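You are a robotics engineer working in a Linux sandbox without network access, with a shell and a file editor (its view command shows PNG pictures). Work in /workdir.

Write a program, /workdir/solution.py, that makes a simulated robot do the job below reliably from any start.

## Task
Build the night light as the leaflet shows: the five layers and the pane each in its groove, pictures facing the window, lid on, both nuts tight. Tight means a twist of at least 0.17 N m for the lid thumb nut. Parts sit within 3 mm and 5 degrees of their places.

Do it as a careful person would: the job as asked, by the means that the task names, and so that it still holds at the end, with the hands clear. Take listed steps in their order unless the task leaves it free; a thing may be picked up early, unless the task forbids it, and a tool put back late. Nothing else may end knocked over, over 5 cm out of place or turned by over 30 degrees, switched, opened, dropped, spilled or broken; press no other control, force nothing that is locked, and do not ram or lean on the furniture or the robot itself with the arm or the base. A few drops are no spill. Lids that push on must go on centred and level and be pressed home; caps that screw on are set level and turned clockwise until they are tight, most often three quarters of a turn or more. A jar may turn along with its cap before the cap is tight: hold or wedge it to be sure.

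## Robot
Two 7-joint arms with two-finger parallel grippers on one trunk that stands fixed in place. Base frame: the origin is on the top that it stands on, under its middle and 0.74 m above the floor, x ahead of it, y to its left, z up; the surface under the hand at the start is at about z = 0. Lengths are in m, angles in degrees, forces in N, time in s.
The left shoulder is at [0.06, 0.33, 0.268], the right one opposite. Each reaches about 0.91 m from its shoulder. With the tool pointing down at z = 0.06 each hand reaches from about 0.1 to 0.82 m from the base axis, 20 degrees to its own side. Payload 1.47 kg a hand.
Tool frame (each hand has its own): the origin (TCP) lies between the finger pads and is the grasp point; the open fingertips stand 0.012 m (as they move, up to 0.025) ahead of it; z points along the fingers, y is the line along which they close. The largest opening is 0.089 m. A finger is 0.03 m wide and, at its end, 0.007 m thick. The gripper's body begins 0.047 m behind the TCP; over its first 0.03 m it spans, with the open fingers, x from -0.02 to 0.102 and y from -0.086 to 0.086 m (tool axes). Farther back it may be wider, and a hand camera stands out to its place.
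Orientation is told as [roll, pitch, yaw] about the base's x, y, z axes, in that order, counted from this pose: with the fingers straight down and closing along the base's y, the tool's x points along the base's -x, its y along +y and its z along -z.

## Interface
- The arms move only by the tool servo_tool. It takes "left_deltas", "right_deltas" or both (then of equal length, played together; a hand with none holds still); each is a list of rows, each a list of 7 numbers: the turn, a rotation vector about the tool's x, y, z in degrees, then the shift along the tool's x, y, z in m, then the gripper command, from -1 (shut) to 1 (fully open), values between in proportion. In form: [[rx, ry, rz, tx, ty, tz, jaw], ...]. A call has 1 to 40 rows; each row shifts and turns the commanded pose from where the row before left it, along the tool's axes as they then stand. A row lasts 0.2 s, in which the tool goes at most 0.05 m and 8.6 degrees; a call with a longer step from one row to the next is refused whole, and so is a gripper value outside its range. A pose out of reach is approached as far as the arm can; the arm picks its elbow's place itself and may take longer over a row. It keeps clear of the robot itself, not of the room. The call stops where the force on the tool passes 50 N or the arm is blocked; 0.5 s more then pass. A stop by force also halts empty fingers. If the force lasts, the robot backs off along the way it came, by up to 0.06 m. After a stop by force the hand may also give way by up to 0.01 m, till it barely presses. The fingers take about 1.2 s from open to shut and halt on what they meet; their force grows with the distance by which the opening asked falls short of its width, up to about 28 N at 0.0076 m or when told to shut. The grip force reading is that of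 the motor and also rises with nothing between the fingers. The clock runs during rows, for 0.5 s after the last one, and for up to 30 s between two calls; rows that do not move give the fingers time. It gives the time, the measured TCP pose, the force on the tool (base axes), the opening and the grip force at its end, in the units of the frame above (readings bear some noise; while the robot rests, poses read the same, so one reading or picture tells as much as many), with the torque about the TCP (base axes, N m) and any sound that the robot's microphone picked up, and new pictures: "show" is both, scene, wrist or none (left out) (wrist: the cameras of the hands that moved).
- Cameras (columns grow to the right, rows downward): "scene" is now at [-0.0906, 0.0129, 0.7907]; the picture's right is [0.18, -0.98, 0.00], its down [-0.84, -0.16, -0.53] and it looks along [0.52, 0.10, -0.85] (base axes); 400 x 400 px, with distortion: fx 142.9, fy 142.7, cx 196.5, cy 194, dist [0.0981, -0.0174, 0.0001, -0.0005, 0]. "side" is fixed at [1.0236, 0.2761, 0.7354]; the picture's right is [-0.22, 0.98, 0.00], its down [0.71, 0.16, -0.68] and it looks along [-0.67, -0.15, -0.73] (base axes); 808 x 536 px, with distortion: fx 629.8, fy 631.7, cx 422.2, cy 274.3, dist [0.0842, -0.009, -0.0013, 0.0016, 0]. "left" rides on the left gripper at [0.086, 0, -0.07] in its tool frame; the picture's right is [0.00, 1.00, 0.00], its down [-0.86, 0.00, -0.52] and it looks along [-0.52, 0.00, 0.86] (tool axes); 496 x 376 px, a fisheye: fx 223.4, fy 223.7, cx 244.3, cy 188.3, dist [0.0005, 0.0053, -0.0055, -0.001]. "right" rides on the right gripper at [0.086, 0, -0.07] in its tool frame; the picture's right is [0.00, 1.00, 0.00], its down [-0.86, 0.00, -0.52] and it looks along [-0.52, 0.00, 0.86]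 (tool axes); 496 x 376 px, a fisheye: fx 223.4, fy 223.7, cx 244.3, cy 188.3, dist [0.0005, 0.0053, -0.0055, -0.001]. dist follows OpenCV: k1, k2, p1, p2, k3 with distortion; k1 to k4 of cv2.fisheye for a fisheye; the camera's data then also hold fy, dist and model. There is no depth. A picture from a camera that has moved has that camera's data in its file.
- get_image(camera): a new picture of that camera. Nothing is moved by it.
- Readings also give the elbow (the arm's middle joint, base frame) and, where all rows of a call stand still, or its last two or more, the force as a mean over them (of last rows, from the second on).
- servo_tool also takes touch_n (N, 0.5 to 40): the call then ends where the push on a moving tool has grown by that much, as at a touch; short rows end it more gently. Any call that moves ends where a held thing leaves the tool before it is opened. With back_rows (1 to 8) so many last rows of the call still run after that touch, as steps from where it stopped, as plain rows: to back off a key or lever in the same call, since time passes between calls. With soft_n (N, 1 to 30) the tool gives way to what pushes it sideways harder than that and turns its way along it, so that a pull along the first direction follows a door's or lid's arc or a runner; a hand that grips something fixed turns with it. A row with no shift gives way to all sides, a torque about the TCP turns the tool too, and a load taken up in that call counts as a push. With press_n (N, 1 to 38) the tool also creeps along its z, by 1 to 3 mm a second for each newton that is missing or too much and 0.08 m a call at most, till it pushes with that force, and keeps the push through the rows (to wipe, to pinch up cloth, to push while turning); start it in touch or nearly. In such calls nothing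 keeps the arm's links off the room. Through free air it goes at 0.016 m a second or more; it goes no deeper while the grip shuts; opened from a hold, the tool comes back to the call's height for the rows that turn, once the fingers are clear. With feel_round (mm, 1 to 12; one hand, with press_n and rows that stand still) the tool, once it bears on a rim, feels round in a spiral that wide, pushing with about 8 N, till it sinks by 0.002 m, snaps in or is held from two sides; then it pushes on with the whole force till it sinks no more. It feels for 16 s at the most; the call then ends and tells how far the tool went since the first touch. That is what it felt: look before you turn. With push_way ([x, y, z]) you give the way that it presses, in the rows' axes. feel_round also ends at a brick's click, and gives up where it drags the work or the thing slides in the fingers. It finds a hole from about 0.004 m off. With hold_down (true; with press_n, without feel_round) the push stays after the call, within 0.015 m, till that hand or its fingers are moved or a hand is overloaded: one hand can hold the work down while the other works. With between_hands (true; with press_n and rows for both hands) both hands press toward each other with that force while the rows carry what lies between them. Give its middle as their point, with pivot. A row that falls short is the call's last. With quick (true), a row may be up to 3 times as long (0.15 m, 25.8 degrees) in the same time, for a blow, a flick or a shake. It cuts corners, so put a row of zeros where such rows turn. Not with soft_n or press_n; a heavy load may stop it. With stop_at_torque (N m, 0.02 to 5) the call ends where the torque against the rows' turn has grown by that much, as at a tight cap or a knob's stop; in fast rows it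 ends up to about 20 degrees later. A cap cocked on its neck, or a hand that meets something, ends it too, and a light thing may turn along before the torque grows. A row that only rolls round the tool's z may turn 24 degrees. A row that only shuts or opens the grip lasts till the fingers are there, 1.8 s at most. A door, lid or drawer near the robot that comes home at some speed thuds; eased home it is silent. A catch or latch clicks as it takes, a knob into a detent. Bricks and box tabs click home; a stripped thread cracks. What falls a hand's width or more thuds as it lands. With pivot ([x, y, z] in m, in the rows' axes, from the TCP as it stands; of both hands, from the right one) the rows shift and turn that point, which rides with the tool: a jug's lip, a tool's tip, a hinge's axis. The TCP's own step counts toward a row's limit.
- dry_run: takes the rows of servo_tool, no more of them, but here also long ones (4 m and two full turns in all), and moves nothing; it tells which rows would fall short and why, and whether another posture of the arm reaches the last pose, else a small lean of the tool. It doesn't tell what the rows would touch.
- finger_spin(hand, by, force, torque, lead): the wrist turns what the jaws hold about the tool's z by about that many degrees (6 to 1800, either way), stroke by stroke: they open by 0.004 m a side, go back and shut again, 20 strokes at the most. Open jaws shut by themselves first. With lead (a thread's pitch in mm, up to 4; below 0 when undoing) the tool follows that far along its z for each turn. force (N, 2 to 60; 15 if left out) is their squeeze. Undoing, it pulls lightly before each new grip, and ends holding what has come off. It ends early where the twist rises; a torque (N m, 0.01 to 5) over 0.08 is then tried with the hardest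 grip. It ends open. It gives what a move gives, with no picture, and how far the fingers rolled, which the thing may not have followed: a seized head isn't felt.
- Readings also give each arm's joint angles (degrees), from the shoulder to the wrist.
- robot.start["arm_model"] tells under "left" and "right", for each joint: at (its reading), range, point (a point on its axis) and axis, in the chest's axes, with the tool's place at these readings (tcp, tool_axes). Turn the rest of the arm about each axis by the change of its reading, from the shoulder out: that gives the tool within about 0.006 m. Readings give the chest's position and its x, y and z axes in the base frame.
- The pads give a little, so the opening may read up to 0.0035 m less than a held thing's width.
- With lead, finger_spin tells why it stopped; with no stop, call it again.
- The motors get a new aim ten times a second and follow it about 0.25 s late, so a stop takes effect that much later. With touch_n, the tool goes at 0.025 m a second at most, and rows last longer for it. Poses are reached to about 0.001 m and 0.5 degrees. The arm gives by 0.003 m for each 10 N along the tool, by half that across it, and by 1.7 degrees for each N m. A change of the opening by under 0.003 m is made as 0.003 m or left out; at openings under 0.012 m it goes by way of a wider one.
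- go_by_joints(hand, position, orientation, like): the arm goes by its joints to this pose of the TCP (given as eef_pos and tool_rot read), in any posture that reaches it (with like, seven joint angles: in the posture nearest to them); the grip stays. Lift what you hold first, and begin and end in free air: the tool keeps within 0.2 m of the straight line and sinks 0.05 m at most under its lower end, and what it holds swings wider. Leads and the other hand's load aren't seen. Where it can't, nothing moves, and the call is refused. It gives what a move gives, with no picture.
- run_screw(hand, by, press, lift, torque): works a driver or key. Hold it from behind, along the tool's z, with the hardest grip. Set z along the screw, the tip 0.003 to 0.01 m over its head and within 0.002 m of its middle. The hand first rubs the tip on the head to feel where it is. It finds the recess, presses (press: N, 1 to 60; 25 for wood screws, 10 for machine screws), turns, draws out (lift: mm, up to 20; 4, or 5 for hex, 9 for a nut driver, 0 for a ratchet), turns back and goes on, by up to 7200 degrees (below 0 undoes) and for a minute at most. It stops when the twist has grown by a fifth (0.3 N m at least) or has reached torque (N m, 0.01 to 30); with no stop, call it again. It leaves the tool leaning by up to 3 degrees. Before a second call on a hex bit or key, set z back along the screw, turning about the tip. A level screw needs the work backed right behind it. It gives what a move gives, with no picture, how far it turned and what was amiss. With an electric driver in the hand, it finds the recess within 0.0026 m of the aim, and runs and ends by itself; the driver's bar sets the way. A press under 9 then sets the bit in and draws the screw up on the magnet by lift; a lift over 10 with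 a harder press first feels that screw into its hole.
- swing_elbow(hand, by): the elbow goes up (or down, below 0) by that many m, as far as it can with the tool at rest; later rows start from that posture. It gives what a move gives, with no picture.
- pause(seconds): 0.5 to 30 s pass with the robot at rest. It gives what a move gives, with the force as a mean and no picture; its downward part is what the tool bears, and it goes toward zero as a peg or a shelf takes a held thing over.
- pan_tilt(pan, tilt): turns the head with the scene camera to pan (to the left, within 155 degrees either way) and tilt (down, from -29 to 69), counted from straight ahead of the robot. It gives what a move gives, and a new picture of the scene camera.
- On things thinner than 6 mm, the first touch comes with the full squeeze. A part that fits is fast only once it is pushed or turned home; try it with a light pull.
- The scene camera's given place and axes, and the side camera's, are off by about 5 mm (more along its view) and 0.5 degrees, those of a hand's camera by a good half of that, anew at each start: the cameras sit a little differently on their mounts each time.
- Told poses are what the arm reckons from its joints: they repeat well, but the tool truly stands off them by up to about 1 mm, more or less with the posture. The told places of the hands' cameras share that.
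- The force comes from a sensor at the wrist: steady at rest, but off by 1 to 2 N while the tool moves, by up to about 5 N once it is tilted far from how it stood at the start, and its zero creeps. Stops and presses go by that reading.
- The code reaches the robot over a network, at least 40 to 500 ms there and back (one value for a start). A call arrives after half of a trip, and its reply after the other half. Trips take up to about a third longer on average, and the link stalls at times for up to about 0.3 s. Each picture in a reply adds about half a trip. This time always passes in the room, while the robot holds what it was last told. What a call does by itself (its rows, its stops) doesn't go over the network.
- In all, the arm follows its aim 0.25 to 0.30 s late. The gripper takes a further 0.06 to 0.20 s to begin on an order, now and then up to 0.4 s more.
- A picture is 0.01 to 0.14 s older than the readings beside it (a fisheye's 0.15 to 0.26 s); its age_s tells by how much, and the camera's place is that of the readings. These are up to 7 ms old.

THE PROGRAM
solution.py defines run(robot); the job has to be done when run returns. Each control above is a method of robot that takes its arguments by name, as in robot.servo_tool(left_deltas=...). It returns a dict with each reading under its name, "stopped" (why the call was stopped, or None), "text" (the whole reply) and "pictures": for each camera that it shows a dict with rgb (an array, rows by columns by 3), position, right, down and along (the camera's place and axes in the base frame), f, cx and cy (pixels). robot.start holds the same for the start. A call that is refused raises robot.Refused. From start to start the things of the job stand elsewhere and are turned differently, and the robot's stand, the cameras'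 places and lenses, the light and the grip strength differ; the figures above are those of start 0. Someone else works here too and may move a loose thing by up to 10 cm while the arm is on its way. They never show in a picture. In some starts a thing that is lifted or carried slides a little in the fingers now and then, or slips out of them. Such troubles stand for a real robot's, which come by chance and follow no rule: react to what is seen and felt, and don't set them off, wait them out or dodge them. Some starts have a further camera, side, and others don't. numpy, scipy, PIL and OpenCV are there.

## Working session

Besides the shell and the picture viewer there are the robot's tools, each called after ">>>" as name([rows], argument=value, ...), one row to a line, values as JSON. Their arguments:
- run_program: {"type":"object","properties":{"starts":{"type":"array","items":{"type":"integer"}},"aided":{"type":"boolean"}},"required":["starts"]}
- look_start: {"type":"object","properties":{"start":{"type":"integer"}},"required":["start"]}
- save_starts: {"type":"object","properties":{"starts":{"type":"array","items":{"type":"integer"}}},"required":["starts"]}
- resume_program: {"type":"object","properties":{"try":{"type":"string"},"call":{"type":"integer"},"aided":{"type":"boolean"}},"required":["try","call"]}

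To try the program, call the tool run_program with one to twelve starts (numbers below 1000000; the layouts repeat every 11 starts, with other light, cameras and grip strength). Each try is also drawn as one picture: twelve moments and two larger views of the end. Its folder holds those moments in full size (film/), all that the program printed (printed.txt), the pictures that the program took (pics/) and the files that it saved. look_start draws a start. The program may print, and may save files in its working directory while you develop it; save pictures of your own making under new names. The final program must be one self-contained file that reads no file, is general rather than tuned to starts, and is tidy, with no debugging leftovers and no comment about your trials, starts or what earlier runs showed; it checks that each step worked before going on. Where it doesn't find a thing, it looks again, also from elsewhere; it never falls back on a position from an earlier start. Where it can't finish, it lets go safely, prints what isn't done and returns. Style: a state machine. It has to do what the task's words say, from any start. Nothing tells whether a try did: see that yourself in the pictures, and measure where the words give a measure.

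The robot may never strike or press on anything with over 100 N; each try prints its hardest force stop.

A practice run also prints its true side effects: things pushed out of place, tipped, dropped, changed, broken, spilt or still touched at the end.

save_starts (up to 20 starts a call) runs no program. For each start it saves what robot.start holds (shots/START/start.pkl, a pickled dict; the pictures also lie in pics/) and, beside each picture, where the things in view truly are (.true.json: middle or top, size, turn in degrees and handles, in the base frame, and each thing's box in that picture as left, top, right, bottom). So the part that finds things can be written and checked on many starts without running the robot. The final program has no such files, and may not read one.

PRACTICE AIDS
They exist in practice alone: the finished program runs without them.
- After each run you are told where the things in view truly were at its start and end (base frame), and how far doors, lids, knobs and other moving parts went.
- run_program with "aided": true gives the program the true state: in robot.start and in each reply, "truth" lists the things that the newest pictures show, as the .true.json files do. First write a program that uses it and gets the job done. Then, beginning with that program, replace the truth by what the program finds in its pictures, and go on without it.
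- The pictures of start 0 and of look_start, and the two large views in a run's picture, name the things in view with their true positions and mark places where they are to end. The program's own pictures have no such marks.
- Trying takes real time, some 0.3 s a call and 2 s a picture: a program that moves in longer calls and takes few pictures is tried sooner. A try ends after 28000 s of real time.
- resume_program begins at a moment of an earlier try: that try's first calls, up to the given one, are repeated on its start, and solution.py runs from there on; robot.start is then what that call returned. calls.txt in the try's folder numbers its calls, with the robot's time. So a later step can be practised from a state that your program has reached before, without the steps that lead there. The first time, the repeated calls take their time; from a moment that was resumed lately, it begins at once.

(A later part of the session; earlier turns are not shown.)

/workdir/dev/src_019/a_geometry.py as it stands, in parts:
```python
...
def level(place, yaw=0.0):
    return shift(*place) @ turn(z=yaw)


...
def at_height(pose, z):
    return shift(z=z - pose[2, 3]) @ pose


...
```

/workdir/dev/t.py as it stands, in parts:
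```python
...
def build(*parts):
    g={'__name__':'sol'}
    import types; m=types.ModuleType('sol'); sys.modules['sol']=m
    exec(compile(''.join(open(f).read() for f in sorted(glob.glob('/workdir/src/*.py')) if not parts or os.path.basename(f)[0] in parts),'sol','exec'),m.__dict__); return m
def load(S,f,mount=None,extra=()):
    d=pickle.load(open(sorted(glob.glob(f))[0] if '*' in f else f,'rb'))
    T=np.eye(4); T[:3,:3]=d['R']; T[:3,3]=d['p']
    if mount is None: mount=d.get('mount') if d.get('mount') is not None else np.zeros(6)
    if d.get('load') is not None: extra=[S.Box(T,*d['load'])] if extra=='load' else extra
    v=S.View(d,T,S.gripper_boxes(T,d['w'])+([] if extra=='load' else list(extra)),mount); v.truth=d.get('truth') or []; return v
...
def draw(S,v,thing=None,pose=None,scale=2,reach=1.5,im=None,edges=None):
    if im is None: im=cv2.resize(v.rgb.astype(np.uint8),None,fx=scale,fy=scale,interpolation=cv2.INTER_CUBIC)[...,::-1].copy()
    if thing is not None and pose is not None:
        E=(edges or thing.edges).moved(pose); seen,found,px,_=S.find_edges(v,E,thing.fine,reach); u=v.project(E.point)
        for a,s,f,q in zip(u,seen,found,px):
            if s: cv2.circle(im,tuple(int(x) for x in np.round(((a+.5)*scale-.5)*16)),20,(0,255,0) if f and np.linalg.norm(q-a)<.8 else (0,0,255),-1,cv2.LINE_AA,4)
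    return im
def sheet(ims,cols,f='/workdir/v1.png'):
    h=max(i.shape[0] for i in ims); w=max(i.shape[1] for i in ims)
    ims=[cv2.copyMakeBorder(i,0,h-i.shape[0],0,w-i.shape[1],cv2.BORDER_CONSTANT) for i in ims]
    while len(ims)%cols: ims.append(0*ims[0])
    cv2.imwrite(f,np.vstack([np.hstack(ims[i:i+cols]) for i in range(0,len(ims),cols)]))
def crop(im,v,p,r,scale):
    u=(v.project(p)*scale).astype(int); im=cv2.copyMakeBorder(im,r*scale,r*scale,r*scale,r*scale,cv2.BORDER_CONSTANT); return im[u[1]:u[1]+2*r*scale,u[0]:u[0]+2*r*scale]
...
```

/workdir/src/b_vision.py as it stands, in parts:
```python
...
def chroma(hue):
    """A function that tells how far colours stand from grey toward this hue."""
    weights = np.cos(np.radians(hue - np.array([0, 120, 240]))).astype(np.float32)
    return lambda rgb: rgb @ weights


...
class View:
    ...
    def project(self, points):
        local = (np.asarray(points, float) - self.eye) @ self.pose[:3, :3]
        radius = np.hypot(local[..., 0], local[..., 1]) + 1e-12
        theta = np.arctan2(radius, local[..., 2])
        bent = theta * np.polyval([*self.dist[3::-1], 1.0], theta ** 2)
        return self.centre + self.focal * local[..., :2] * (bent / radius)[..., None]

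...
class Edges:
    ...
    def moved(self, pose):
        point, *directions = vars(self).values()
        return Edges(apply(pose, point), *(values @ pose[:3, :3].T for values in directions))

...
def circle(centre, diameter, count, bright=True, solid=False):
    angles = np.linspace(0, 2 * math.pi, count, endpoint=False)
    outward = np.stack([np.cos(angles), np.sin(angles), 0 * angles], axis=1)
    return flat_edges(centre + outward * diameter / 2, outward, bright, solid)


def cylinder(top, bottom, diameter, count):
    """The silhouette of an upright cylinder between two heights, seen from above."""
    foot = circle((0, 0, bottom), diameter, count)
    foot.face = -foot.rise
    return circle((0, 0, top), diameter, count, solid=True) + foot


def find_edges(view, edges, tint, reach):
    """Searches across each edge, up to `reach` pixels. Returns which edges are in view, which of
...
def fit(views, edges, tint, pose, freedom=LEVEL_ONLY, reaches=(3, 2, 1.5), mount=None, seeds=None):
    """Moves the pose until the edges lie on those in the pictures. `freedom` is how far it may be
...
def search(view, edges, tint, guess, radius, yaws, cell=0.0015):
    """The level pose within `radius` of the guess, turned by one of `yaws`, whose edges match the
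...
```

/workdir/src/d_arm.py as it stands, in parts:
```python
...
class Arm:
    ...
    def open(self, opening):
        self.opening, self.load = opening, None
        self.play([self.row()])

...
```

>>> run_program(starts=[1,4,6,7,8,10], aided=true)

```text
start 1: the program ran to its end; ended at 701 s after 463 calls; force stops 0; side effects: none; picture: runs/025_start1/film.png
truly, at the start (base frame, m): night light case middle [0.439, 0.173, 0.066], turned -179.0 degrees; sky layer middle [0.665, 0.138, 0.054], turned -179.0 degrees; mountain layer middle [0.667, 0.024, 0.054], turned -179.0 degrees; forest layer middle [0.664, 0.214, 0.054], turned -179.0 degrees; cottage layer middle [0.666, 0.062, 0.054], turned -179.0 degrees; meadow layer middle [0.664, 0.176, 0.054], turned -179.0 degrees; night light pane middle [0.666, 0.1, 0.054], turned -179.0 degrees; lamp lid middle [0.222, 0.099, 0.03], turned -179.0 degrees; lid thumb nut middle [0.261, 0.209, 0.013], turned 91.0 degrees; lid thumb nut middle [0.181, 0.208, 0.013], turned 91.0 degrees; night light leaflet middle [0.32, -0.144, 0.133], turned 171.0 degrees; lamp lid board middle [0.221, 0.144, 0.008], turned -179.0 degrees; layer rack middle [0.665, 0.119, 0.008], turned -179.0 degrees
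truly, at the end (base frame, m): night light case middle [0.439, 0.173, 0.066], turned 180.0 degrees; sky layer middle [0.438, 0.135, 0.062], turned 180.0 degrees; mountain layer middle [0.438, 0.151, 0.062], turned 180.0 degrees; forest layer middle [0.439, 0.165, 0.062], turned 180.0 degrees; cottage layer middle [0.44, 0.18, 0.062], turned 180.0 degrees; meadow layer middle [0.439, 0.196, 0.062], turned 180.0 degrees; night light pane middle [0.44, 0.21, 0.062], turned 180.0 degrees; lamp lid middle [0.439, 0.174, 0.126], turned 0.0 degrees; lid thumb nut middle [0.52, 0.173, 0.127], turned -97.0 degrees; lid thumb nut middle [0.2, 0.141, 0.013], turned 113.0 degrees; night light leaflet middle [0.32, -0.144, 0.133], turned 171.0 degrees
first nut, CHECK: it isn't on its stud
first nut, AIM: its stud isn't to be seen
first nut, AIM: its stud isn't to be seen
first nut, PICK: it isn't where it was
first nut, AIM: its stud isn't to be seen
first nut, AIM: its stud isn't to be seen
first nut, PICK: it slipped out of the fingers
first nut, AIM: its stud isn't to be seen
first nut, AIM: its stud isn't to be seen
Not done: first nut, second nut

start 4: the program ran to its end; ended at 705 s after 379 calls; force stops 0; side effects: none; picture: runs/025_start4/film.png
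truly, at the start (base frame, m): night light case middle [0.453, 0.132, 0.066], turned 150.0 degrees; sky layer middle [0.67, 0.134, 0.054], turned -180.0 degrees; mountain layer middle [0.67, 0.02, 0.054], turned -180.0 degrees; forest layer middle [0.67, 0.21, 0.054], turned -180.0 degrees; cottage layer middle [0.67, 0.058, 0.054], turned -180.0 degrees; meadow layer middle [0.67, 0.172, 0.054], turned -180.0 degrees; night light pane middle [0.67, 0.096, 0.054], turned -180.0 degrees; lamp lid middle [0.206, 0.102, 0.03], turned -171.0 degrees; lid thumb nut middle [0.228, 0.217, 0.013], turned 99.0 degrees; lid thumb nut middle [0.149, 0.204, 0.013], turned 99.0 degrees; night light leaflet middle [0.423, -0.163, 0.133], turned -179.0 degrees; lamp lid board middle [0.199, 0.147, 0.008], turned -171.0 degrees
truly, at the end (base frame, m): night light case middle [0.452, 0.13, 0.066], turned 148.0 degrees; sky layer middle [0.432, 0.098, 0.062], turned 148.0 degrees; mountain layer middle [0.441, 0.111, 0.062], turned 148.0 degrees; forest layer middle [0.448, 0.123, 0.062], turned 148.0 degrees; cottage layer middle [0.456, 0.136, 0.062], turned 148.0 degrees; meadow layer middle [0.464, 0.149, 0.062], turned 148.0 degrees; night light pane middle [0.473, 0.161, 0.062], turned 148.0 degrees; lamp lid middle [0.452, 0.13, 0.126], turned -32.0 degrees; lid thumb nut middle [0.383, 0.172, 0.127], turned 57.0 degrees; lid thumb nut middle [0.521, 0.087, 0.127], turned -124.0 degrees; night light leaflet middle [0.423, -0.163, 0.133], turned -179.0 degrees
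lid, PICK: it slipped out of the fingers

start 6: the program ran to its end; ended at 721 s after 419 calls; force stops 0; side effects: none; picture: runs/025_start6/film.png
truly, at the start (base frame, m): night light case middle [0.457, 0.167, 0.066], turned 176.0 degrees; sky layer middle [0.67, 0.134, 0.054], turned 180.0 degrees; mountain layer middle [0.67, 0.02, 0.054], turned -180.0 degrees; forest layer middle [0.67, 0.21, 0.054], turned 180.0 degrees; cottage layer middle [0.67, 0.058, 0.054], turned 180.0 degrees; meadow layer middle [0.67, 0.172, 0.054], turned 180.0 degrees; night light pane middle [0.67, 0.096, 0.054], turned 180.0 degrees; lamp lid middle [0.229, 0.093, 0.03], turned -165.0 degrees; lid thumb nut middle [0.24, 0.209, 0.013], turned 105.0 degrees; lid thumb nut middle [0.162, 0.189, 0.013], turned 105.0 degrees; night light leaflet middle [0.401, -0.157, 0.133], turned 179.0 degrees; lamp lid board middle [0.218, 0.136, 0.008], turned -165.0 degrees
truly, at the end (base frame, m): night light case middle [0.459, 0.164, 0.066], turned 173.0 degrees; sky layer middle [0.454, 0.126, 0.062], turned 173.0 degrees; mountain layer middle [0.456, 0.142, 0.062], turned 173.0 degrees; forest layer middle [0.457, 0.157, 0.062], turned 173.0 degrees; cottage layer middle [0.459, 0.171, 0.062], turned 173.0 degrees; meadow layer middle [0.461, 0.187, 0.062], turned 173.0 degrees; night light pane middle [0.464, 0.201, 0.062], turned 173.0 degrees; lamp lid middle [0.458, 0.164, 0.126], turned -7.0 degrees; lid thumb nut middle [0.539, 0.155, 0.127], turned -87.0 degrees; lid thumb nut middle [0.164, 0.188, 0.013], turned 114.0 degrees; night light leaflet middle [0.401, -0.157, 0.133], turned 179.0 degrees
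first nut, CHECK: it isn't on its stud
first nut, AIM: its stud isn't to be seen
first nut, AIM: its stud isn't to be seen
first nut, AIM: its stud isn't to be seen
first nut, AIM: its stud isn't to be seen
first nut, AIM: its stud isn't to be seen
first nut, AIM: its stud isn't to be seen
first nut, AIM: its stud isn't to be seen
first nut, AIM: its stud isn't to be seen
Not done: first nut, second nut

start 7: the program ran to its end; ended at 863 s after 429 calls; force stops 0; side effects: none; picture: runs/025_start7/film.png
truly, at the start (base frame, m): night light case middle [0.435, 0.118, 0.066], turned 178.0 degrees; sky layer middle [0.67, 0.134, 0.054], turned -180.0 degrees; mountain layer middle [0.67, 0.02, 0.054], turned -180.0 degrees; forest layer middle [0.67, 0.21, 0.054], turned -180.0 degrees; cottage layer middle [0.67, 0.058, 0.054], turned -180.0 degrees; meadow layer middle [0.67, 0.172, 0.054], turned -180.0 degrees; night light pane middle [0.67, 0.096, 0.054], turned -180.0 degrees; lamp lid middle [0.182, 0.103, 0.03], turned 166.0 degrees; lid thumb nut middle [0.247, 0.201, 0.013], turned 76.0 degrees; lid thumb nut middle [0.169, 0.22, 0.013], turned 76.0 degrees; night light leaflet middle [0.407, -0.156, 0.133], turned -179.0 degrees; lamp lid board middle [0.193, 0.147, 0.008], turned 166.0 degrees
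truly, at the end (base frame, m): night light case middle [0.437, 0.117, 0.066], turned 178.0 degrees; sky layer middle [0.436, 0.08, 0.062], turned 178.0 degrees; mountain layer middle [0.437, 0.095, 0.062], turned 178.0 degrees; forest layer middle [0.436, 0.11, 0.062], turned 178.0 degrees; cottage layer middle [0.436, 0.125, 0.062], turned 178.0 degrees; meadow layer middle [0.438, 0.139, 0.062], turned 178.0 degrees; night light pane middle [0.438, 0.155, 0.062], turned 178.0 degrees; lamp lid middle [0.437, 0.118, 0.126], turned -3.0 degrees; lid thumb nut middle [0.518, 0.114, 0.127], turned -117.0 degrees; lid thumb nut middle [0.169, 0.219, 0.013], turned 73.0 degrees; night light leaflet middle [0.407, -0.156, 0.133], turned -179.0 degrees
first nut, CHECK: it isn't on its stud
first nut, AIM: its stud isn't to be seen
first nut, AIM: its stud isn't to be seen
first nut, AIM: its stud isn't to be seen
first nut, AIM: its stud isn't to be seen
first nut, AIM: its stud isn't to be seen
first nut, AIM: its stud isn't to be seen
first nut, AIM: its stud isn't to be seen
first nut, AIM: its stud isn't to be seen
Not done: first nut, second nut

start 8: the program ran to its end; ended at 750 s after 410 calls; force stops 0; side effects: none; picture: runs/025_start8/film.png
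truly, at the start (base frame, m): night light case middle [0.446, 0.155, 0.066], turned -167.0 degrees; sky layer middle [0.652, 0.13, 0.054], turned -176.0 degrees; mountain layer middle [0.661, 0.017, 0.054], turned -176.0 degrees; forest layer middle [0.646, 0.206, 0.054], turned -176.0 degrees; cottage layer middle [0.658, 0.055, 0.054], turned -176.0 degrees; meadow layer middle [0.649, 0.168, 0.054], turned -176.0 degrees; night light pane middle [0.655, 0.093, 0.054], turned -176.0 degrees; lamp lid middle [0.192, 0.085, 0.03], turned 168.0 degrees; lid thumb nut middle [0.255, 0.184, 0.013], turned 78.0 degrees; lid thumb nut middle [0.177, 0.201, 0.013], turned 78.0 degrees; night light leaflet middle [0.381, -0.151, 0.133], turned -179.0 degrees; lamp lid board middle [0.202, 0.129, 0.008], turned 168.0 degrees; layer rack middle [0.653, 0.112, 0.008], turned -176.0 degrees
truly, at the end (base frame, m): night light case middle [0.447, 0.156, 0.066], turned -168.0 degrees; sky layer middle [0.454, 0.119, 0.062], turned -168.0 degrees; mountain layer middle [0.451, 0.134, 0.062], turned -168.0 degrees; forest layer middle [0.448, 0.148, 0.062], turned -168.0 degrees; cottage layer middle [0.446, 0.163, 0.062], turned -168.0 degrees; meadow layer middle [0.442, 0.178, 0.062], turned -168.0 degrees; night light pane middle [0.44, 0.193, 0.062], turned -168.0 degrees; lamp lid middle [0.447, 0.156, 0.126], turned 12.0 degrees; lid thumb nut middle [0.255, 0.185, 0.013], turned 67.0 degrees; lid thumb nut middle [0.526, 0.173, 0.127], turned -116.0 degrees; night light leaflet middle [0.381, -0.151, 0.133], turned -179.0 degrees
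first nut, CHECK: it isn't on its stud
first nut, AIM: its stud isn't to be seen
first nut, AIM: its stud isn't to be seen
first nut, AIM: its stud isn't to be seen
first nut, AIM: its stud isn't to be seen
first nut, AIM: its stud isn't to be seen
first nut, AIM: its stud isn't to be seen
first nut, AIM: its stud isn't to be seen
first nut, AIM: its stud isn't to be seen
Not done: first nut, second nut

start 10: the program ran to its end; ended at 825 s after 498 calls; force stops 0; side effects: none; picture: runs/025_start10/film.png
truly, at the start (base frame, m): night light case middle [0.432, 0.175, 0.066], turned -179.0 degrees; sky layer middle [0.67, 0.134, 0.054], turned 180.0 degrees; mountain layer middle [0.67, 0.02, 0.054], turned -180.0 degrees; forest layer middle [0.67, 0.21, 0.054], turned 180.0 degrees; cottage layer middle [0.67, 0.058, 0.054], turned 180.0 degrees; meadow layer middle [0.67, 0.172, 0.054], turned 180.0 degrees; night light pane middle [0.67, 0.096, 0.054], turned 180.0 degrees; lamp lid middle [0.185, 0.081, 0.03], turned 168.0 degrees; lid thumb nut middle [0.248, 0.18, 0.013], turned 78.0 degrees; lid thumb nut middle [0.169, 0.197, 0.013], turned 78.0 degrees; night light leaflet middle [0.495, -0.138, 0.133], turned 173.0 degrees; lamp lid board middle [0.195, 0.125, 0.008], turned 168.0 degrees; layer rack middle [0.67, 0.115, 0.008], turned 180.0 degrees
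truly, at the end (base frame, m): night light case middle [0.432, 0.175, 0.066], turned -178.0 degrees; sky layer middle [0.433, 0.138, 0.062], turned -178.0 degrees; mountain layer middle [0.432, 0.152, 0.062], turned -178.0 degrees; forest layer middle [0.432, 0.167, 0.062], turned -179.0 degrees; cottage layer middle [0.432, 0.182, 0.062], turned -178.0 degrees; meadow layer middle [0.431, 0.198, 0.062], turned -178.0 degrees; night light pane middle [0.431, 0.213, 0.062], turned -178.0 degrees; lamp lid middle [0.432, 0.175, 0.126], turned 1.0 degrees; lid thumb nut middle [0.2, 0.141, 0.013], turned 67.0 degrees; lid thumb nut middle [0.513, 0.177, 0.127], turned -115.0 degrees; night light leaflet middle [0.495, -0.138, 0.133], turned 173.0 degrees
lid, CHECK: a stud doesn't show through it
lid, CHECK: a stud doesn't show through it
first nut, PICK: it isn't where it was
first nut, CHECK: it isn't on its stud
first nut, AIM: its stud isn't to be seen
first nut, AIM: its stud isn't to be seen
first nut, AIM: its stud isn't to be seen
first nut, AIM: its stud isn't to be seen
first nut, AIM: its stud isn't to be seen
first nut, AIM: its stud isn't to be seen
first nut, AIM: its stud isn't to be seen
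Not done: first nut, second nut
```

```bash
cd /workdir && for s in 1 4 6 7 8 10; do echo "== $s"; awk "/first nut TIGHTEN/{f=1} f{print; if(++n>=24 || /TROUBLE|NEXT/) exit}" runs/025_start$s/log.txt | grep -v "TRUTH\|jaws\|fit lid" | cut -c7-130; done
```

```text
== 1
 #307 first nut TIGHTEN
 #310     turn 0.18 [-0.2, 0.1, 0.3] 0.0231 0.1476 [180.0, -87.0]
 #311     turn 0.19 [-0.2, 0.3, 0.2] 0.0231 0.1476 [180.0, -89.0]
 #312     turn 0.18 [-0.4, -0.2, 0.4] 0.0231 0.1476 [180.0, -92.0]
 #313     turn 0.26 [-0.2, 0.1, 0.1] 0.0231 0.1476 [180.0, -95.0]
 #314     turn 0.28 [-0.8, -0.8, 0.5] 0.0231 0.1476 [180.0, -97.0]
 #314 first nut CHECK
 #319   look 51 right [435.2 173.  184.8] y-179.0 r[-0.1 -0.1]
 #320     fit nut [51] [520.6 173.1 133. ] y-0.1 r[0. 0.] sup 0.50 
 #320 TROUBLE it isn't on its stud -> FIND
== 4
 #312 first nut TIGHTEN
 #315     turn 0.18 [-0.1, -0.2, 0.0] 0.0231 0.1478 [149.0, -116.0]
 #316     turn 0.21 [0.1, -0.2, 0.0] 0.0231 0.1478 [149.0, -118.0]
 #317     turn 0.28 [-0.1, 0.2, 0.2] 0.0231 0.1478 [149.0, -121.0]
 #318     turn 0.3 [0.2, 0.7, 0.0] 0.0231 0.1478 [149.0, -123.0]
 #318 first nut CHECK
 #323   look 52 right [448.4 133.9 184.7] y150.4 r[0.1 0. ]
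 #324     fit nut [52] [522.9  88.4 133. ] y-30.9 r[0. 0.] sup 0.66 
 #326   look 53 right [500.2 104.2 184.6] y150.2 r[0.1 0.1]
 #326     fit nut [52, 53] [522.8  88.2 134.6] y-30.9 r[0. 0.] sup 0.66 
 #326 first nut NEXT
== 6
 #297 first nut TIGHTEN
 #300     turn 0.18 [-1.1, 0.1, -0.2] 0.0231 0.1474 [173.0, -79.0]
 #301     turn 0.19 [-0.5, 0.7, -0.3] 0.0231 0.1474 [173.0, -82.0]
 #302     turn 0.25 [-1.0, 0.2, 0.0] 0.0231 0.1474 [173.0, -84.0]
 #303     turn 0.32 [-0.7, 0.7, -0.5] 0.0231 0.1474 [173.0, -87.0]
 #303 first nut CHECK
 #308   look 50 right [452.4 167.4 184.8] y175.7 r[0.2 0.1]
 #309     fit nut [50] [538.4 155.4 133. ] y-6.7 r[0. 0.] sup 0.50 
 #309 TROUBLE it isn't on its stud -> FIND
== 7
 #295 first nut TIGHTEN
 #298     turn 0.04 [0.5, -0.9, 0.3] 0.0243 0.1478 [178.0, -103.0]
 #299     turn 0.0 [0.6, -0.3, -0.1] 0.024 0.1478 [178.0, -103.0]
 #300     turn -0.08 [0.4, -0.6, 0.1] 0.0235 0.1478 [178.0, -103.0]
 #301     turn 0.08 [0.5, -1.2, -0.1] 0.0232 0.1478 [178.0, -104.0]
 #302     turn 0.09 [0.9, -0.9, 0.2] 0.0232 0.1477 [178.0, -106.0]
 #303     turn 0.09 [0.2, -1.5, 0.5] 0.0232 0.1477 [178.0, -109.0]
 #304     turn 0.11 [-0.1, -0.7, 0.0] 0.0232 0.1477 [178.0, -112.0]
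 #305     turn 0.15 [0.5, -1.3, 0.0] 0.0232 0.1477 [178.0, -114.0]
 #306     turn 0.14 [0.3, -1.7, 0.3] 0.0232 0.1477 [178.0, -117.0]
 #306 first nut CHECK
 #311   look 50 right [431.2 117.4 185.2] y178.6 r[0.1 0. ]
 #312     fit nut [50] [517.7 113.2 133. ] y-2.6 r[0. 0.] sup 0.53 
 #312 TROUBLE it isn't on its stud -> FIND
== 8
 #295 first nut TIGHTEN
 #298     turn 0.16 [0.5, -0.4, 0.6] 0.0231 0.1469 [-168.0, -108.0]
 #299     turn 0.2 [0.6, 0.2, 0.8] 0.0231 0.1469 [-168.0, -110.0]
 #300     turn 0.22 [0.7, 0.4, 0.4] 0.0231 0.1469 [-168.0, -113.0]
 #301     turn 0.31 [-0.2, -1.1, 0.7] 0.0231 0.1469 [-168.0, -115.0]
 #301 first nut CHECK
 #306   look 50 right [441.9 155.4 184.6] y-167.0 r[-0.1  0.2]
 #307     fit nut [50] [526.8 172.1 133. ] y11.7 r[0. 0.] sup 0.41 
 #307 TROUBLE it isn't on its stud -> FIND
== 10
 #388 first nut TIGHTEN
 #391     turn 0.13 [0.3, 0.0, -0.1] 0.0232 0.1476 [-178.0, -105.0]
 #392     turn 0.16 [0.2, 0.0, -0.3] 0.0232 0.1476 [-178.0, -108.0]
 #393     turn 0.16 [-0.2, -0.5, 0.3] 0.0232 0.1476 [-178.0, -110.0]
 #394     turn 0.29 [0.3, -0.1, -0.4] 0.0232 0.1476 [-178.0, -113.0]
 #395     turn 0.23 [0.5, -0.2, -0.6] 0.0232 0.1476 [-178.0, -115.0]
 #395 first nut CHECK
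 #400   look 65 right [427.  175.1 184.6] y-178.4 r[ 0.  -0.2]
 #401     fit nut [65] [513.4 177.  133. ] y1.3 r[0. 0.] sup 0.56 
 #401 TROUBLE it isn't on its stud -> FIND
```

```bash
cd /workdir/dev && cat > t13.py <<'E'
from t import *
S=build('a','b','c'); ims=[]
for s,n,p,y in [(1,51,(520.6,173.1),0),(4,52,(522.9,88.4),-31),(6,50,(538.4,155.4),-7),(7,50,(517.7,113.2),-3),(8,50,(526.8,172.1),12),(10,65,(513.4,177),1)]:
    v=load(S,f'/workdir/runs/025_start{s}/v{n:03d}.pkl'); P=S.level((p[0]/1000,p[1]/1000,0.133),y)
    ims.append(crop(draw(S,v,S.NUT_ON_STUD,P,scale=5),v,P[:3,3],36,5))
sheet(ims,3)
E
python t13.py
```

```text
(no output)
```

View /workdir/v1.png

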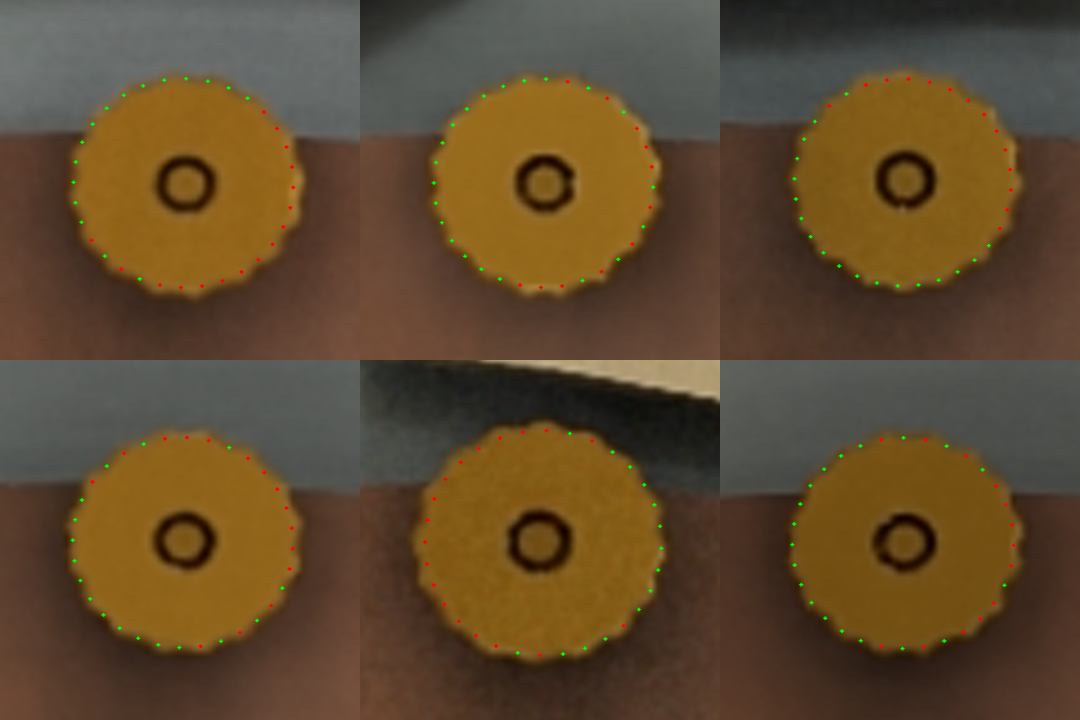

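```bash
cd /workdir/dev && cat > t14.py <<'E'
from t import *
import re
S=build('a','b','c')
for s in (1,4,6,7,8,10):
    for line in open(f'/workdir/runs/025_start{s}/log.txt'):
        m=re.search(r'fit nut \[([\d, ]+)\] \[([^\]]+)\].* sup ([\d.]+)',line)
        if not m: continue
        ns=[int(x) for x in m[1].split(',')]; p=np.array(m[2].split(),float)/1000
        if float(m[3])<0.4 or (len(ns)==1 and p[2]<0.1): continue
        V=[load(S,f'/workdir/runs/025_start{s}/v{n:03d}.pkl') for n in ns]; P=S.level(p,0)
        E=S.cylinder(0,-0.009,0.0243,32)+S.circle((0,0,0),0.0064,16,bright=False)
        P,sup=S.fit(V,E,S.chroma(48),P,S.ANY_PLACE if len(V)>1 else S.SHIFT_ONLY,(3,2,1.5))
        out=[]
        for v in V:
            for e in (E[:32],E[32:64],E[64:]):
                e=e.moved(P); seen,found,px,ac=S.find_edges(v,e,S.chroma(48),2)
                d=np.sum((px-v.project(e.point))*ac,1); sc=np.sum((v.project(e.point+1e-3*e.rise)-v.project(e.point))*ac,1)
                out.append('%5.2f/%d'%(np.median((d/sc)[found]),found.sum()) if found.any() else '   - ')
        print(s,ns,(P[:3,3]-p)*1000,'z %.1f'%(P[2,3]*1000),m[3],'%.2f'%sup,*out)
E
python t14.py
```

```text
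1 [48, 49] [ 0.52  0.05 -1.08] z 18.6 1.00 0.67  0.28/32    -  -0.76/16  0.07/17  0.46/15 -0.50/16
1 [51] [-0.25 -0.27  0.  ] z 133.0 0.50 1.00 -0.03/32    -  -0.02/16
1 [55, 56] [ 0.28 -0.04 -0.92] z 18.3 0.90 0.69  0.30/32    -  -0.94/16  0.07/17  0.60/15 -0.57/16
1 [62, 63] [ 0.33  0.   -0.92] z 18.2 0.88 0.69  0.21/32    -  -0.97/16  0.09/17  0.46/15 -0.52/16
1 [66, 67] [ 0.36  0.14 -0.99] z 18.4 0.94 0.73  0.30/32    -  -1.05/16  0.10/17  0.48/15 -0.55/16
1 [68, 69] [ 0.38  0.05 -0.98] z 18.4 1.00 0.71  0.29/32    -  -0.98/16  0.09/17  0.45/15 -0.56/16
4 [49, 50] [ 0.32 -0.07 -0.97] z 19.0 1.00 0.71  0.11/32    -  -0.87/16  0.15/17  0.61/15 -0.41/16
4 [52] [-0.18 -0.09  0.  ] z 133.0 0.66 0.98 -0.00/32    -  -0.01/16
4 [52, 53] [-0.12  0.11 -1.36] z 133.2 0.66 0.75  0.02/32    -  -0.06/16  0.11/18  0.60/8  0.09/16
4 [54, 55] [ 0.39 -0.   -1.07] z 19.0 1.00 0.73  0.23/32    -  -0.72/16  0.16/17  0.49/15 -0.38/16
4 [57] [-0.14  0.14  0.  ] z 133.0 0.62 1.00  0.02/32    -  -0.04/16
4 [57, 58] [ 0.14 -0.11 -1.29] z 132.6 0.62 0.73  0.01/32    -  -0.02/16  0.03/18  0.87/6  0.09/16
6 [47, 48] [ 0.28 -0.11 -0.79] z 18.8 1.00 0.71  0.29/32    -  -0.84/16  0.08/17  0.57/15 -0.44/16
6 [50] [ 0.24 -0.32  0.  ] z 133.0 0.50 1.00 -0.03/32    -  -0.03/16
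6 [52, 53] [ 0.39  0.01 -0.96] z 19.0 1.00 0.77  0.24/32    -  -0.66/16  0.08/17  0.49/15 -0.50/16
6 [56, 57] [ 0.3  -0.06 -1.  ] z 19.2 1.00 0.69  0.31/32    -  -0.78/16  0.19/17  0.61/15 -0.39/16
6 [61, 62] [ 0.28  0.06 -0.96] z 18.7 1.00 0.75  0.20/32    -  -0.71/16  0.10/17  0.54/15 -0.42/16
7 [47, 48] [ 0.17 -0.01 -0.49] z 18.6 0.96 0.77  0.28/32    -  -0.79/16  0.17/17  0.29/15 -0.42/16
7 [50] [ 0.13 -0.18  0.  ] z 133.0 0.53 1.00 -0.04/32    -  -0.03/16
7 [54, 55] [ 0.46  0.01 -0.89] z 18.7 1.00 0.81  0.22/32    -  -0.82/16  0.14/17  0.29/15 -0.46/16
7 [58, 59] [ 0.19 -0.04 -0.71] z 19.0 0.94 0.73  0.28/32    -  -0.70/16  0.17/17  0.54/15 -0.52/16
7 [63, 64] [ 0.41 -0.01 -0.85] z 18.6 1.00 0.81  0.27/32    -  -0.73/16  0.07/17  0.40/15 -0.54/16
8 [47, 48] [ 0.42  0.04 -0.78] z 18.3 0.98 0.77  0.34/32    -  -0.79/16  0.12/17  0.24/15 -0.28/16
8 [50] [0.   0.42 0.  ] z 133.0 0.41 0.98 -0.05/32    -  -0.03/16
8 [52, 53] [ 0.55 -0.04 -1.03] z 18.2 0.96 0.67  0.34/32    -  -0.75/16  0.14/17  0.35/15 -0.36/16
8 [56, 57] [ 0.47 -0.03 -0.88] z 18.8 0.96 0.67  0.16/32    -  -0.90/16  0.12/17  0.38/15 -0.39/16
8 [61, 62] [ 0.51  0.02 -0.97] z 18.2 1.00 0.73  0.36/32    -  -0.81/16  0.13/17  0.30/15 -0.28/16
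10 [62, 63] [ 0.36 -0.03 -0.97] z 18.7 1.00 0.85  0.31/32    -  -0.58/16  0.15/17  0.47/15 -0.24/16
10 [65] [ 0.03 -0.23  0.  ] z 133.0 0.56 0.98  0.05/32    -  -0.02/16
10 [67, 68] [ 0.42  0.04 -0.96] z 18.3 1.00 0.85  0.20/32    -  -0.75/16  0.15/17  0.39/15 -0.28/16
10 [70, 71] [ 0.32  0.01 -0.83] z 18.9 1.00 0.85  0.25/32    -  -0.60/16  0.14/17  0.45/15 -0.33/16
10 [75, 76] [ 0.33 -0.02 -0.83] z 18.3 1.00 0.92  0.21/32    -  -0.66/16  0.19/17  0.41/15 -0.30/16
```

```bash
cd /workdir/dev && cat > t13.py <<'E'
from t import *
import re
S=build('a','b','c'); ims=[]
E=S.cylinder(0,-0.009,0.0243,32)+S.circle((0,0,0),0.0064,16,bright=False)
for s,ns in [(1,'48, 49'),(7,'47, 48'),(4,'52, 53')]:
    line=[l for l in open(f'/workdir/runs/025_start{s}/log.txt') if f'fit nut [{ns}]' in l][0]
    p=np.array(re.search(r'\] \[([^\]]+)\]',line)[1].split(),float)/1000
    V=[load(S,f'/workdir/runs/025_start{s}/v{int(n):03d}.pkl') for n in ns.split(',')]
    P,sup=S.fit(V,E,S.chroma(48),S.level(p),S.ANY_PLACE)
    for v,(r,sc) in zip(V,[(18,10),(30,6)] if s!=4 else [(30,6),(30,6)]): ims.append(crop(draw(S,v,S.NUT,P,scale=sc,edges=E),v,P[:3,3]-(0,0,0.003),r,sc))
sheet(ims[::2]+ims[1::2],3)
E
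python t13.py
```

```text
(no output)
```

View /workdir/v1.png

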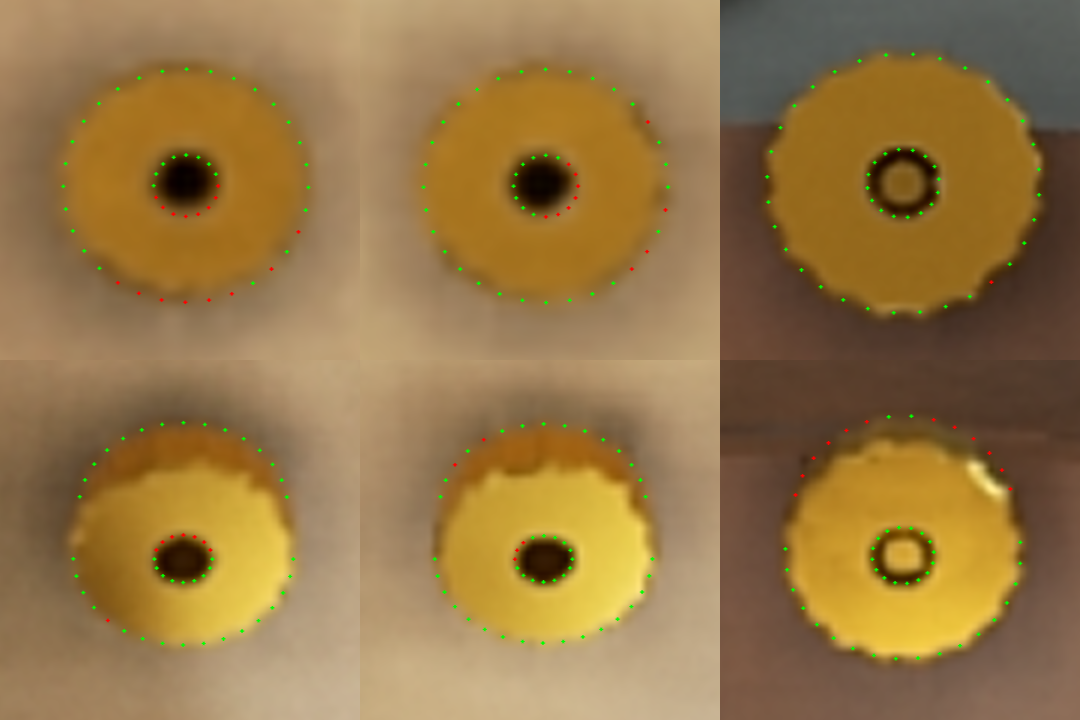

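```bash
cd /workdir/dev && cat > t14.py <<'E'
from t import *
import re
S=build('a','b','c')
H=S.cylinder(0,-0.0085,0.024,32); O=S.circle((0,0,0),0.0063,16,bright=False)
for run in sorted(glob.glob('/workdir/runs/02[25]_start*')):
    k=0
    for line in open(run+'/log.txt'):
        m=re.search(r'fit nut \[([\d, ]+)\] \[([^\]]+)\].* sup ([\d.]+)',line)
        if not m: continue
        ns=[int(x) for x in m[1].split(',')]; p=np.array(m[2].split(),float)/1000
        if float(m[3])<0.4 or (len(ns)==1): continue
        k+=1
        if k>3: break
        V=[load(S,run+f'/v{n:03d}.pkl') for n in ns]; P=S.level(p,0)
        s1=S.fit(V[:1],H,S.chroma(48),S.at_height(P,0.019 if p[2]<0.1 else 0.133),S.SHIFT_ONLY,(5,3,2,1.5))[1]
        P,sup=S.fit(V,H,S.chroma(48),P,S.ANY_PLACE,(10,5,2))
        Q,sup2=S.fit(V,O,S.green,P,S.ANY_PLACE)
        out=[]
        for v in V:
            e=O.moved(Q); seen,found,px,ac=S.find_edges(v,e,S.green,2)
            d=np.sum((px-v.project(e.point))*ac,1); sc=np.sum((v.project(e.point+1e-3*e.rise)-v.project(e.point))*ac,1)
            out.append('%5.2f'%(np.median((d/sc)[found])))
        print(run[-11:],ns,'%.2f'%s1,(P[:3,3]-p)*1000,'%.2f'%sup,(Q[:3,3]-p)*1000,'z %.1f'%(Q[2,3]*1000),'%.2f'%sup2,*out)
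E
python t14.py
```

```text
/022_start1 [63, 64] 1.00 [ 0.22  0.01 -0.56] 1.00 [ 0.74  0.04 -1.05] z 18.7 0.69 -0.59 -0.05
/022_start1 [66, 67] 1.00 [-0.19 -0.15 -0.82] 0.66 [-0.14 -0.12 -0.84] z 133.1 1.00  0.06  0.21
/022_start1 [68, 69] 1.00 [-0.07 -0.02 -0.88] 0.66 [ 0.01 -0.02 -0.73] z 133.5 1.00  0.06  0.24
/022_start2 [53, 54] 1.00 [ 0.22 -0.01 -0.49] 1.00 [ 0.73  0.04 -0.84] z 19.0 0.75 -0.41 -0.14
/022_start2 [56, 57] 0.97 [-0.16  0.05 -0.74] 0.69 [-0.19  0.05 -0.86] z 133.0 1.00  0.08  0.16
/022_start2 [61, 62] 1.00 [ 0.09  0.06 -0.47] 1.00 [ 0.27  0.09 -0.23] z 19.4 1.00 -0.49 -0.11
/022_start5 [53, 54] 1.00 [ 0.1  -0.06 -0.45] 1.00 [-0.01 -0.05  0.11] z 19.5 1.00 -0.29  0.01
/022_start5 [58, 59] 1.00 [ 0.06 -0.02 -0.39] 1.00 [ 0.01 -0.08 -0.15] z 19.4 1.00 -0.38 -0.00
/022_start5 [63, 64] 1.00 [ 0.03 -0.02 -0.46] 1.00 [ 0.02 -0.01 -0.04] z 18.9 1.00 -0.24 -0.00
/025_start1 [48, 49] 1.00 [ 0.1   0.05 -0.44] 1.00 [ 0.32  0.04 -0.47] z 19.2 1.00 -0.45 -0.11
/025_start1 [55, 56] 1.00 [ 0.06 -0.02 -0.42] 0.97 [ 0.26  0.09 -0.37] z 18.8 1.00 -0.34 -0.08
/025_start1 [62, 63] 1.00 [ 0.09 -0.01 -0.42] 1.00 [ 0.61  0.05 -0.72] z 18.4 0.81 -0.48 -0.06
025_start10 [62, 63] 1.00 [ 0.09 -0.04 -0.53] 1.00 [ 0.16 -0.08 -0.23] z 19.5 1.00 -0.24 -0.01
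025_start10 [67, 68] 1.00 [ 0.1   0.03 -0.48] 1.00 [ 0.18 -0.01 -0.3 ] z 19.0 1.00 -0.36  0.01
025_start10 [70, 71] 1.00 [ 0.06 -0.   -0.48] 1.00 [0.   0.05 0.02] z 19.7 1.00 -0.32  0.04
/025_start4 [49, 50] 1.00 [ 0.11 -0.05 -0.47] 1.00 [ 0.1  -0.04 -0.04] z 20.0 1.00 -0.50 -0.03
/025_start4 [52, 53] 0.97 [-0.05  0.06 -0.93] 0.62 [-0.04  0.08 -0.7 ] z 133.9 1.00  0.03  0.13
/025_start4 [54, 55] 1.00 [ 0.12 -0.03 -0.57] 1.00 [ 0.28 -0.09 -0.16] z 19.9 1.00 -0.34  0.00
/025_start6 [47, 48] 1.00 [ 0.08 -0.04 -0.35] 1.00 [ 0.14  0.11 -0.12] z 19.5 1.00 -0.24 -0.03
/025_start6 [52, 53] 1.00 [ 0.16 -0.03 -0.45] 1.00 [-0.16 -0.07  0.39] z 20.4 1.00 -0.37 -0.04
/025_start6 [56, 57] 1.00 [ 0.06 -0.02 -0.56] 1.00 [-0.02  0.07  0.11] z 20.3 1.00 -0.35 -0.01
/025_start7 [47, 48] 1.00 [-0.   -0.03 -0.29] 0.97 [-0.07  0.08  0.19] z 19.3 0.81 -0.49 -0.04
/025_start7 [54, 55] 1.00 [ 0.14 -0.01 -0.49] 1.00 [-0.13  0.    0.29] z 19.9 1.00 -0.25 -0.06
/025_start7 [58, 59] 1.00 [ 0.09 -0.   -0.39] 0.94 [-0.13 -0.07  0.15] z 19.9 0.88 -0.45 -0.07
/025_start8 [47, 48] 1.00 [ 0.1  -0.02 -0.42] 1.00 [ 0.36  0.07 -0.38] z 18.7 1.00 -0.31 -0.03
/025_start8 [52, 53] 1.00 [ 0.06 -0.07 -0.46] 1.00 [ 0.19  0.   -0.23] z 19.0 0.88 -0.22  0.00
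/025_start8 [56, 57] 1.00 [ 0.12 -0.06 -0.44] 1.00 [0.14 0.04 0.07] z 19.8 1.00 -0.33 -0.04
```

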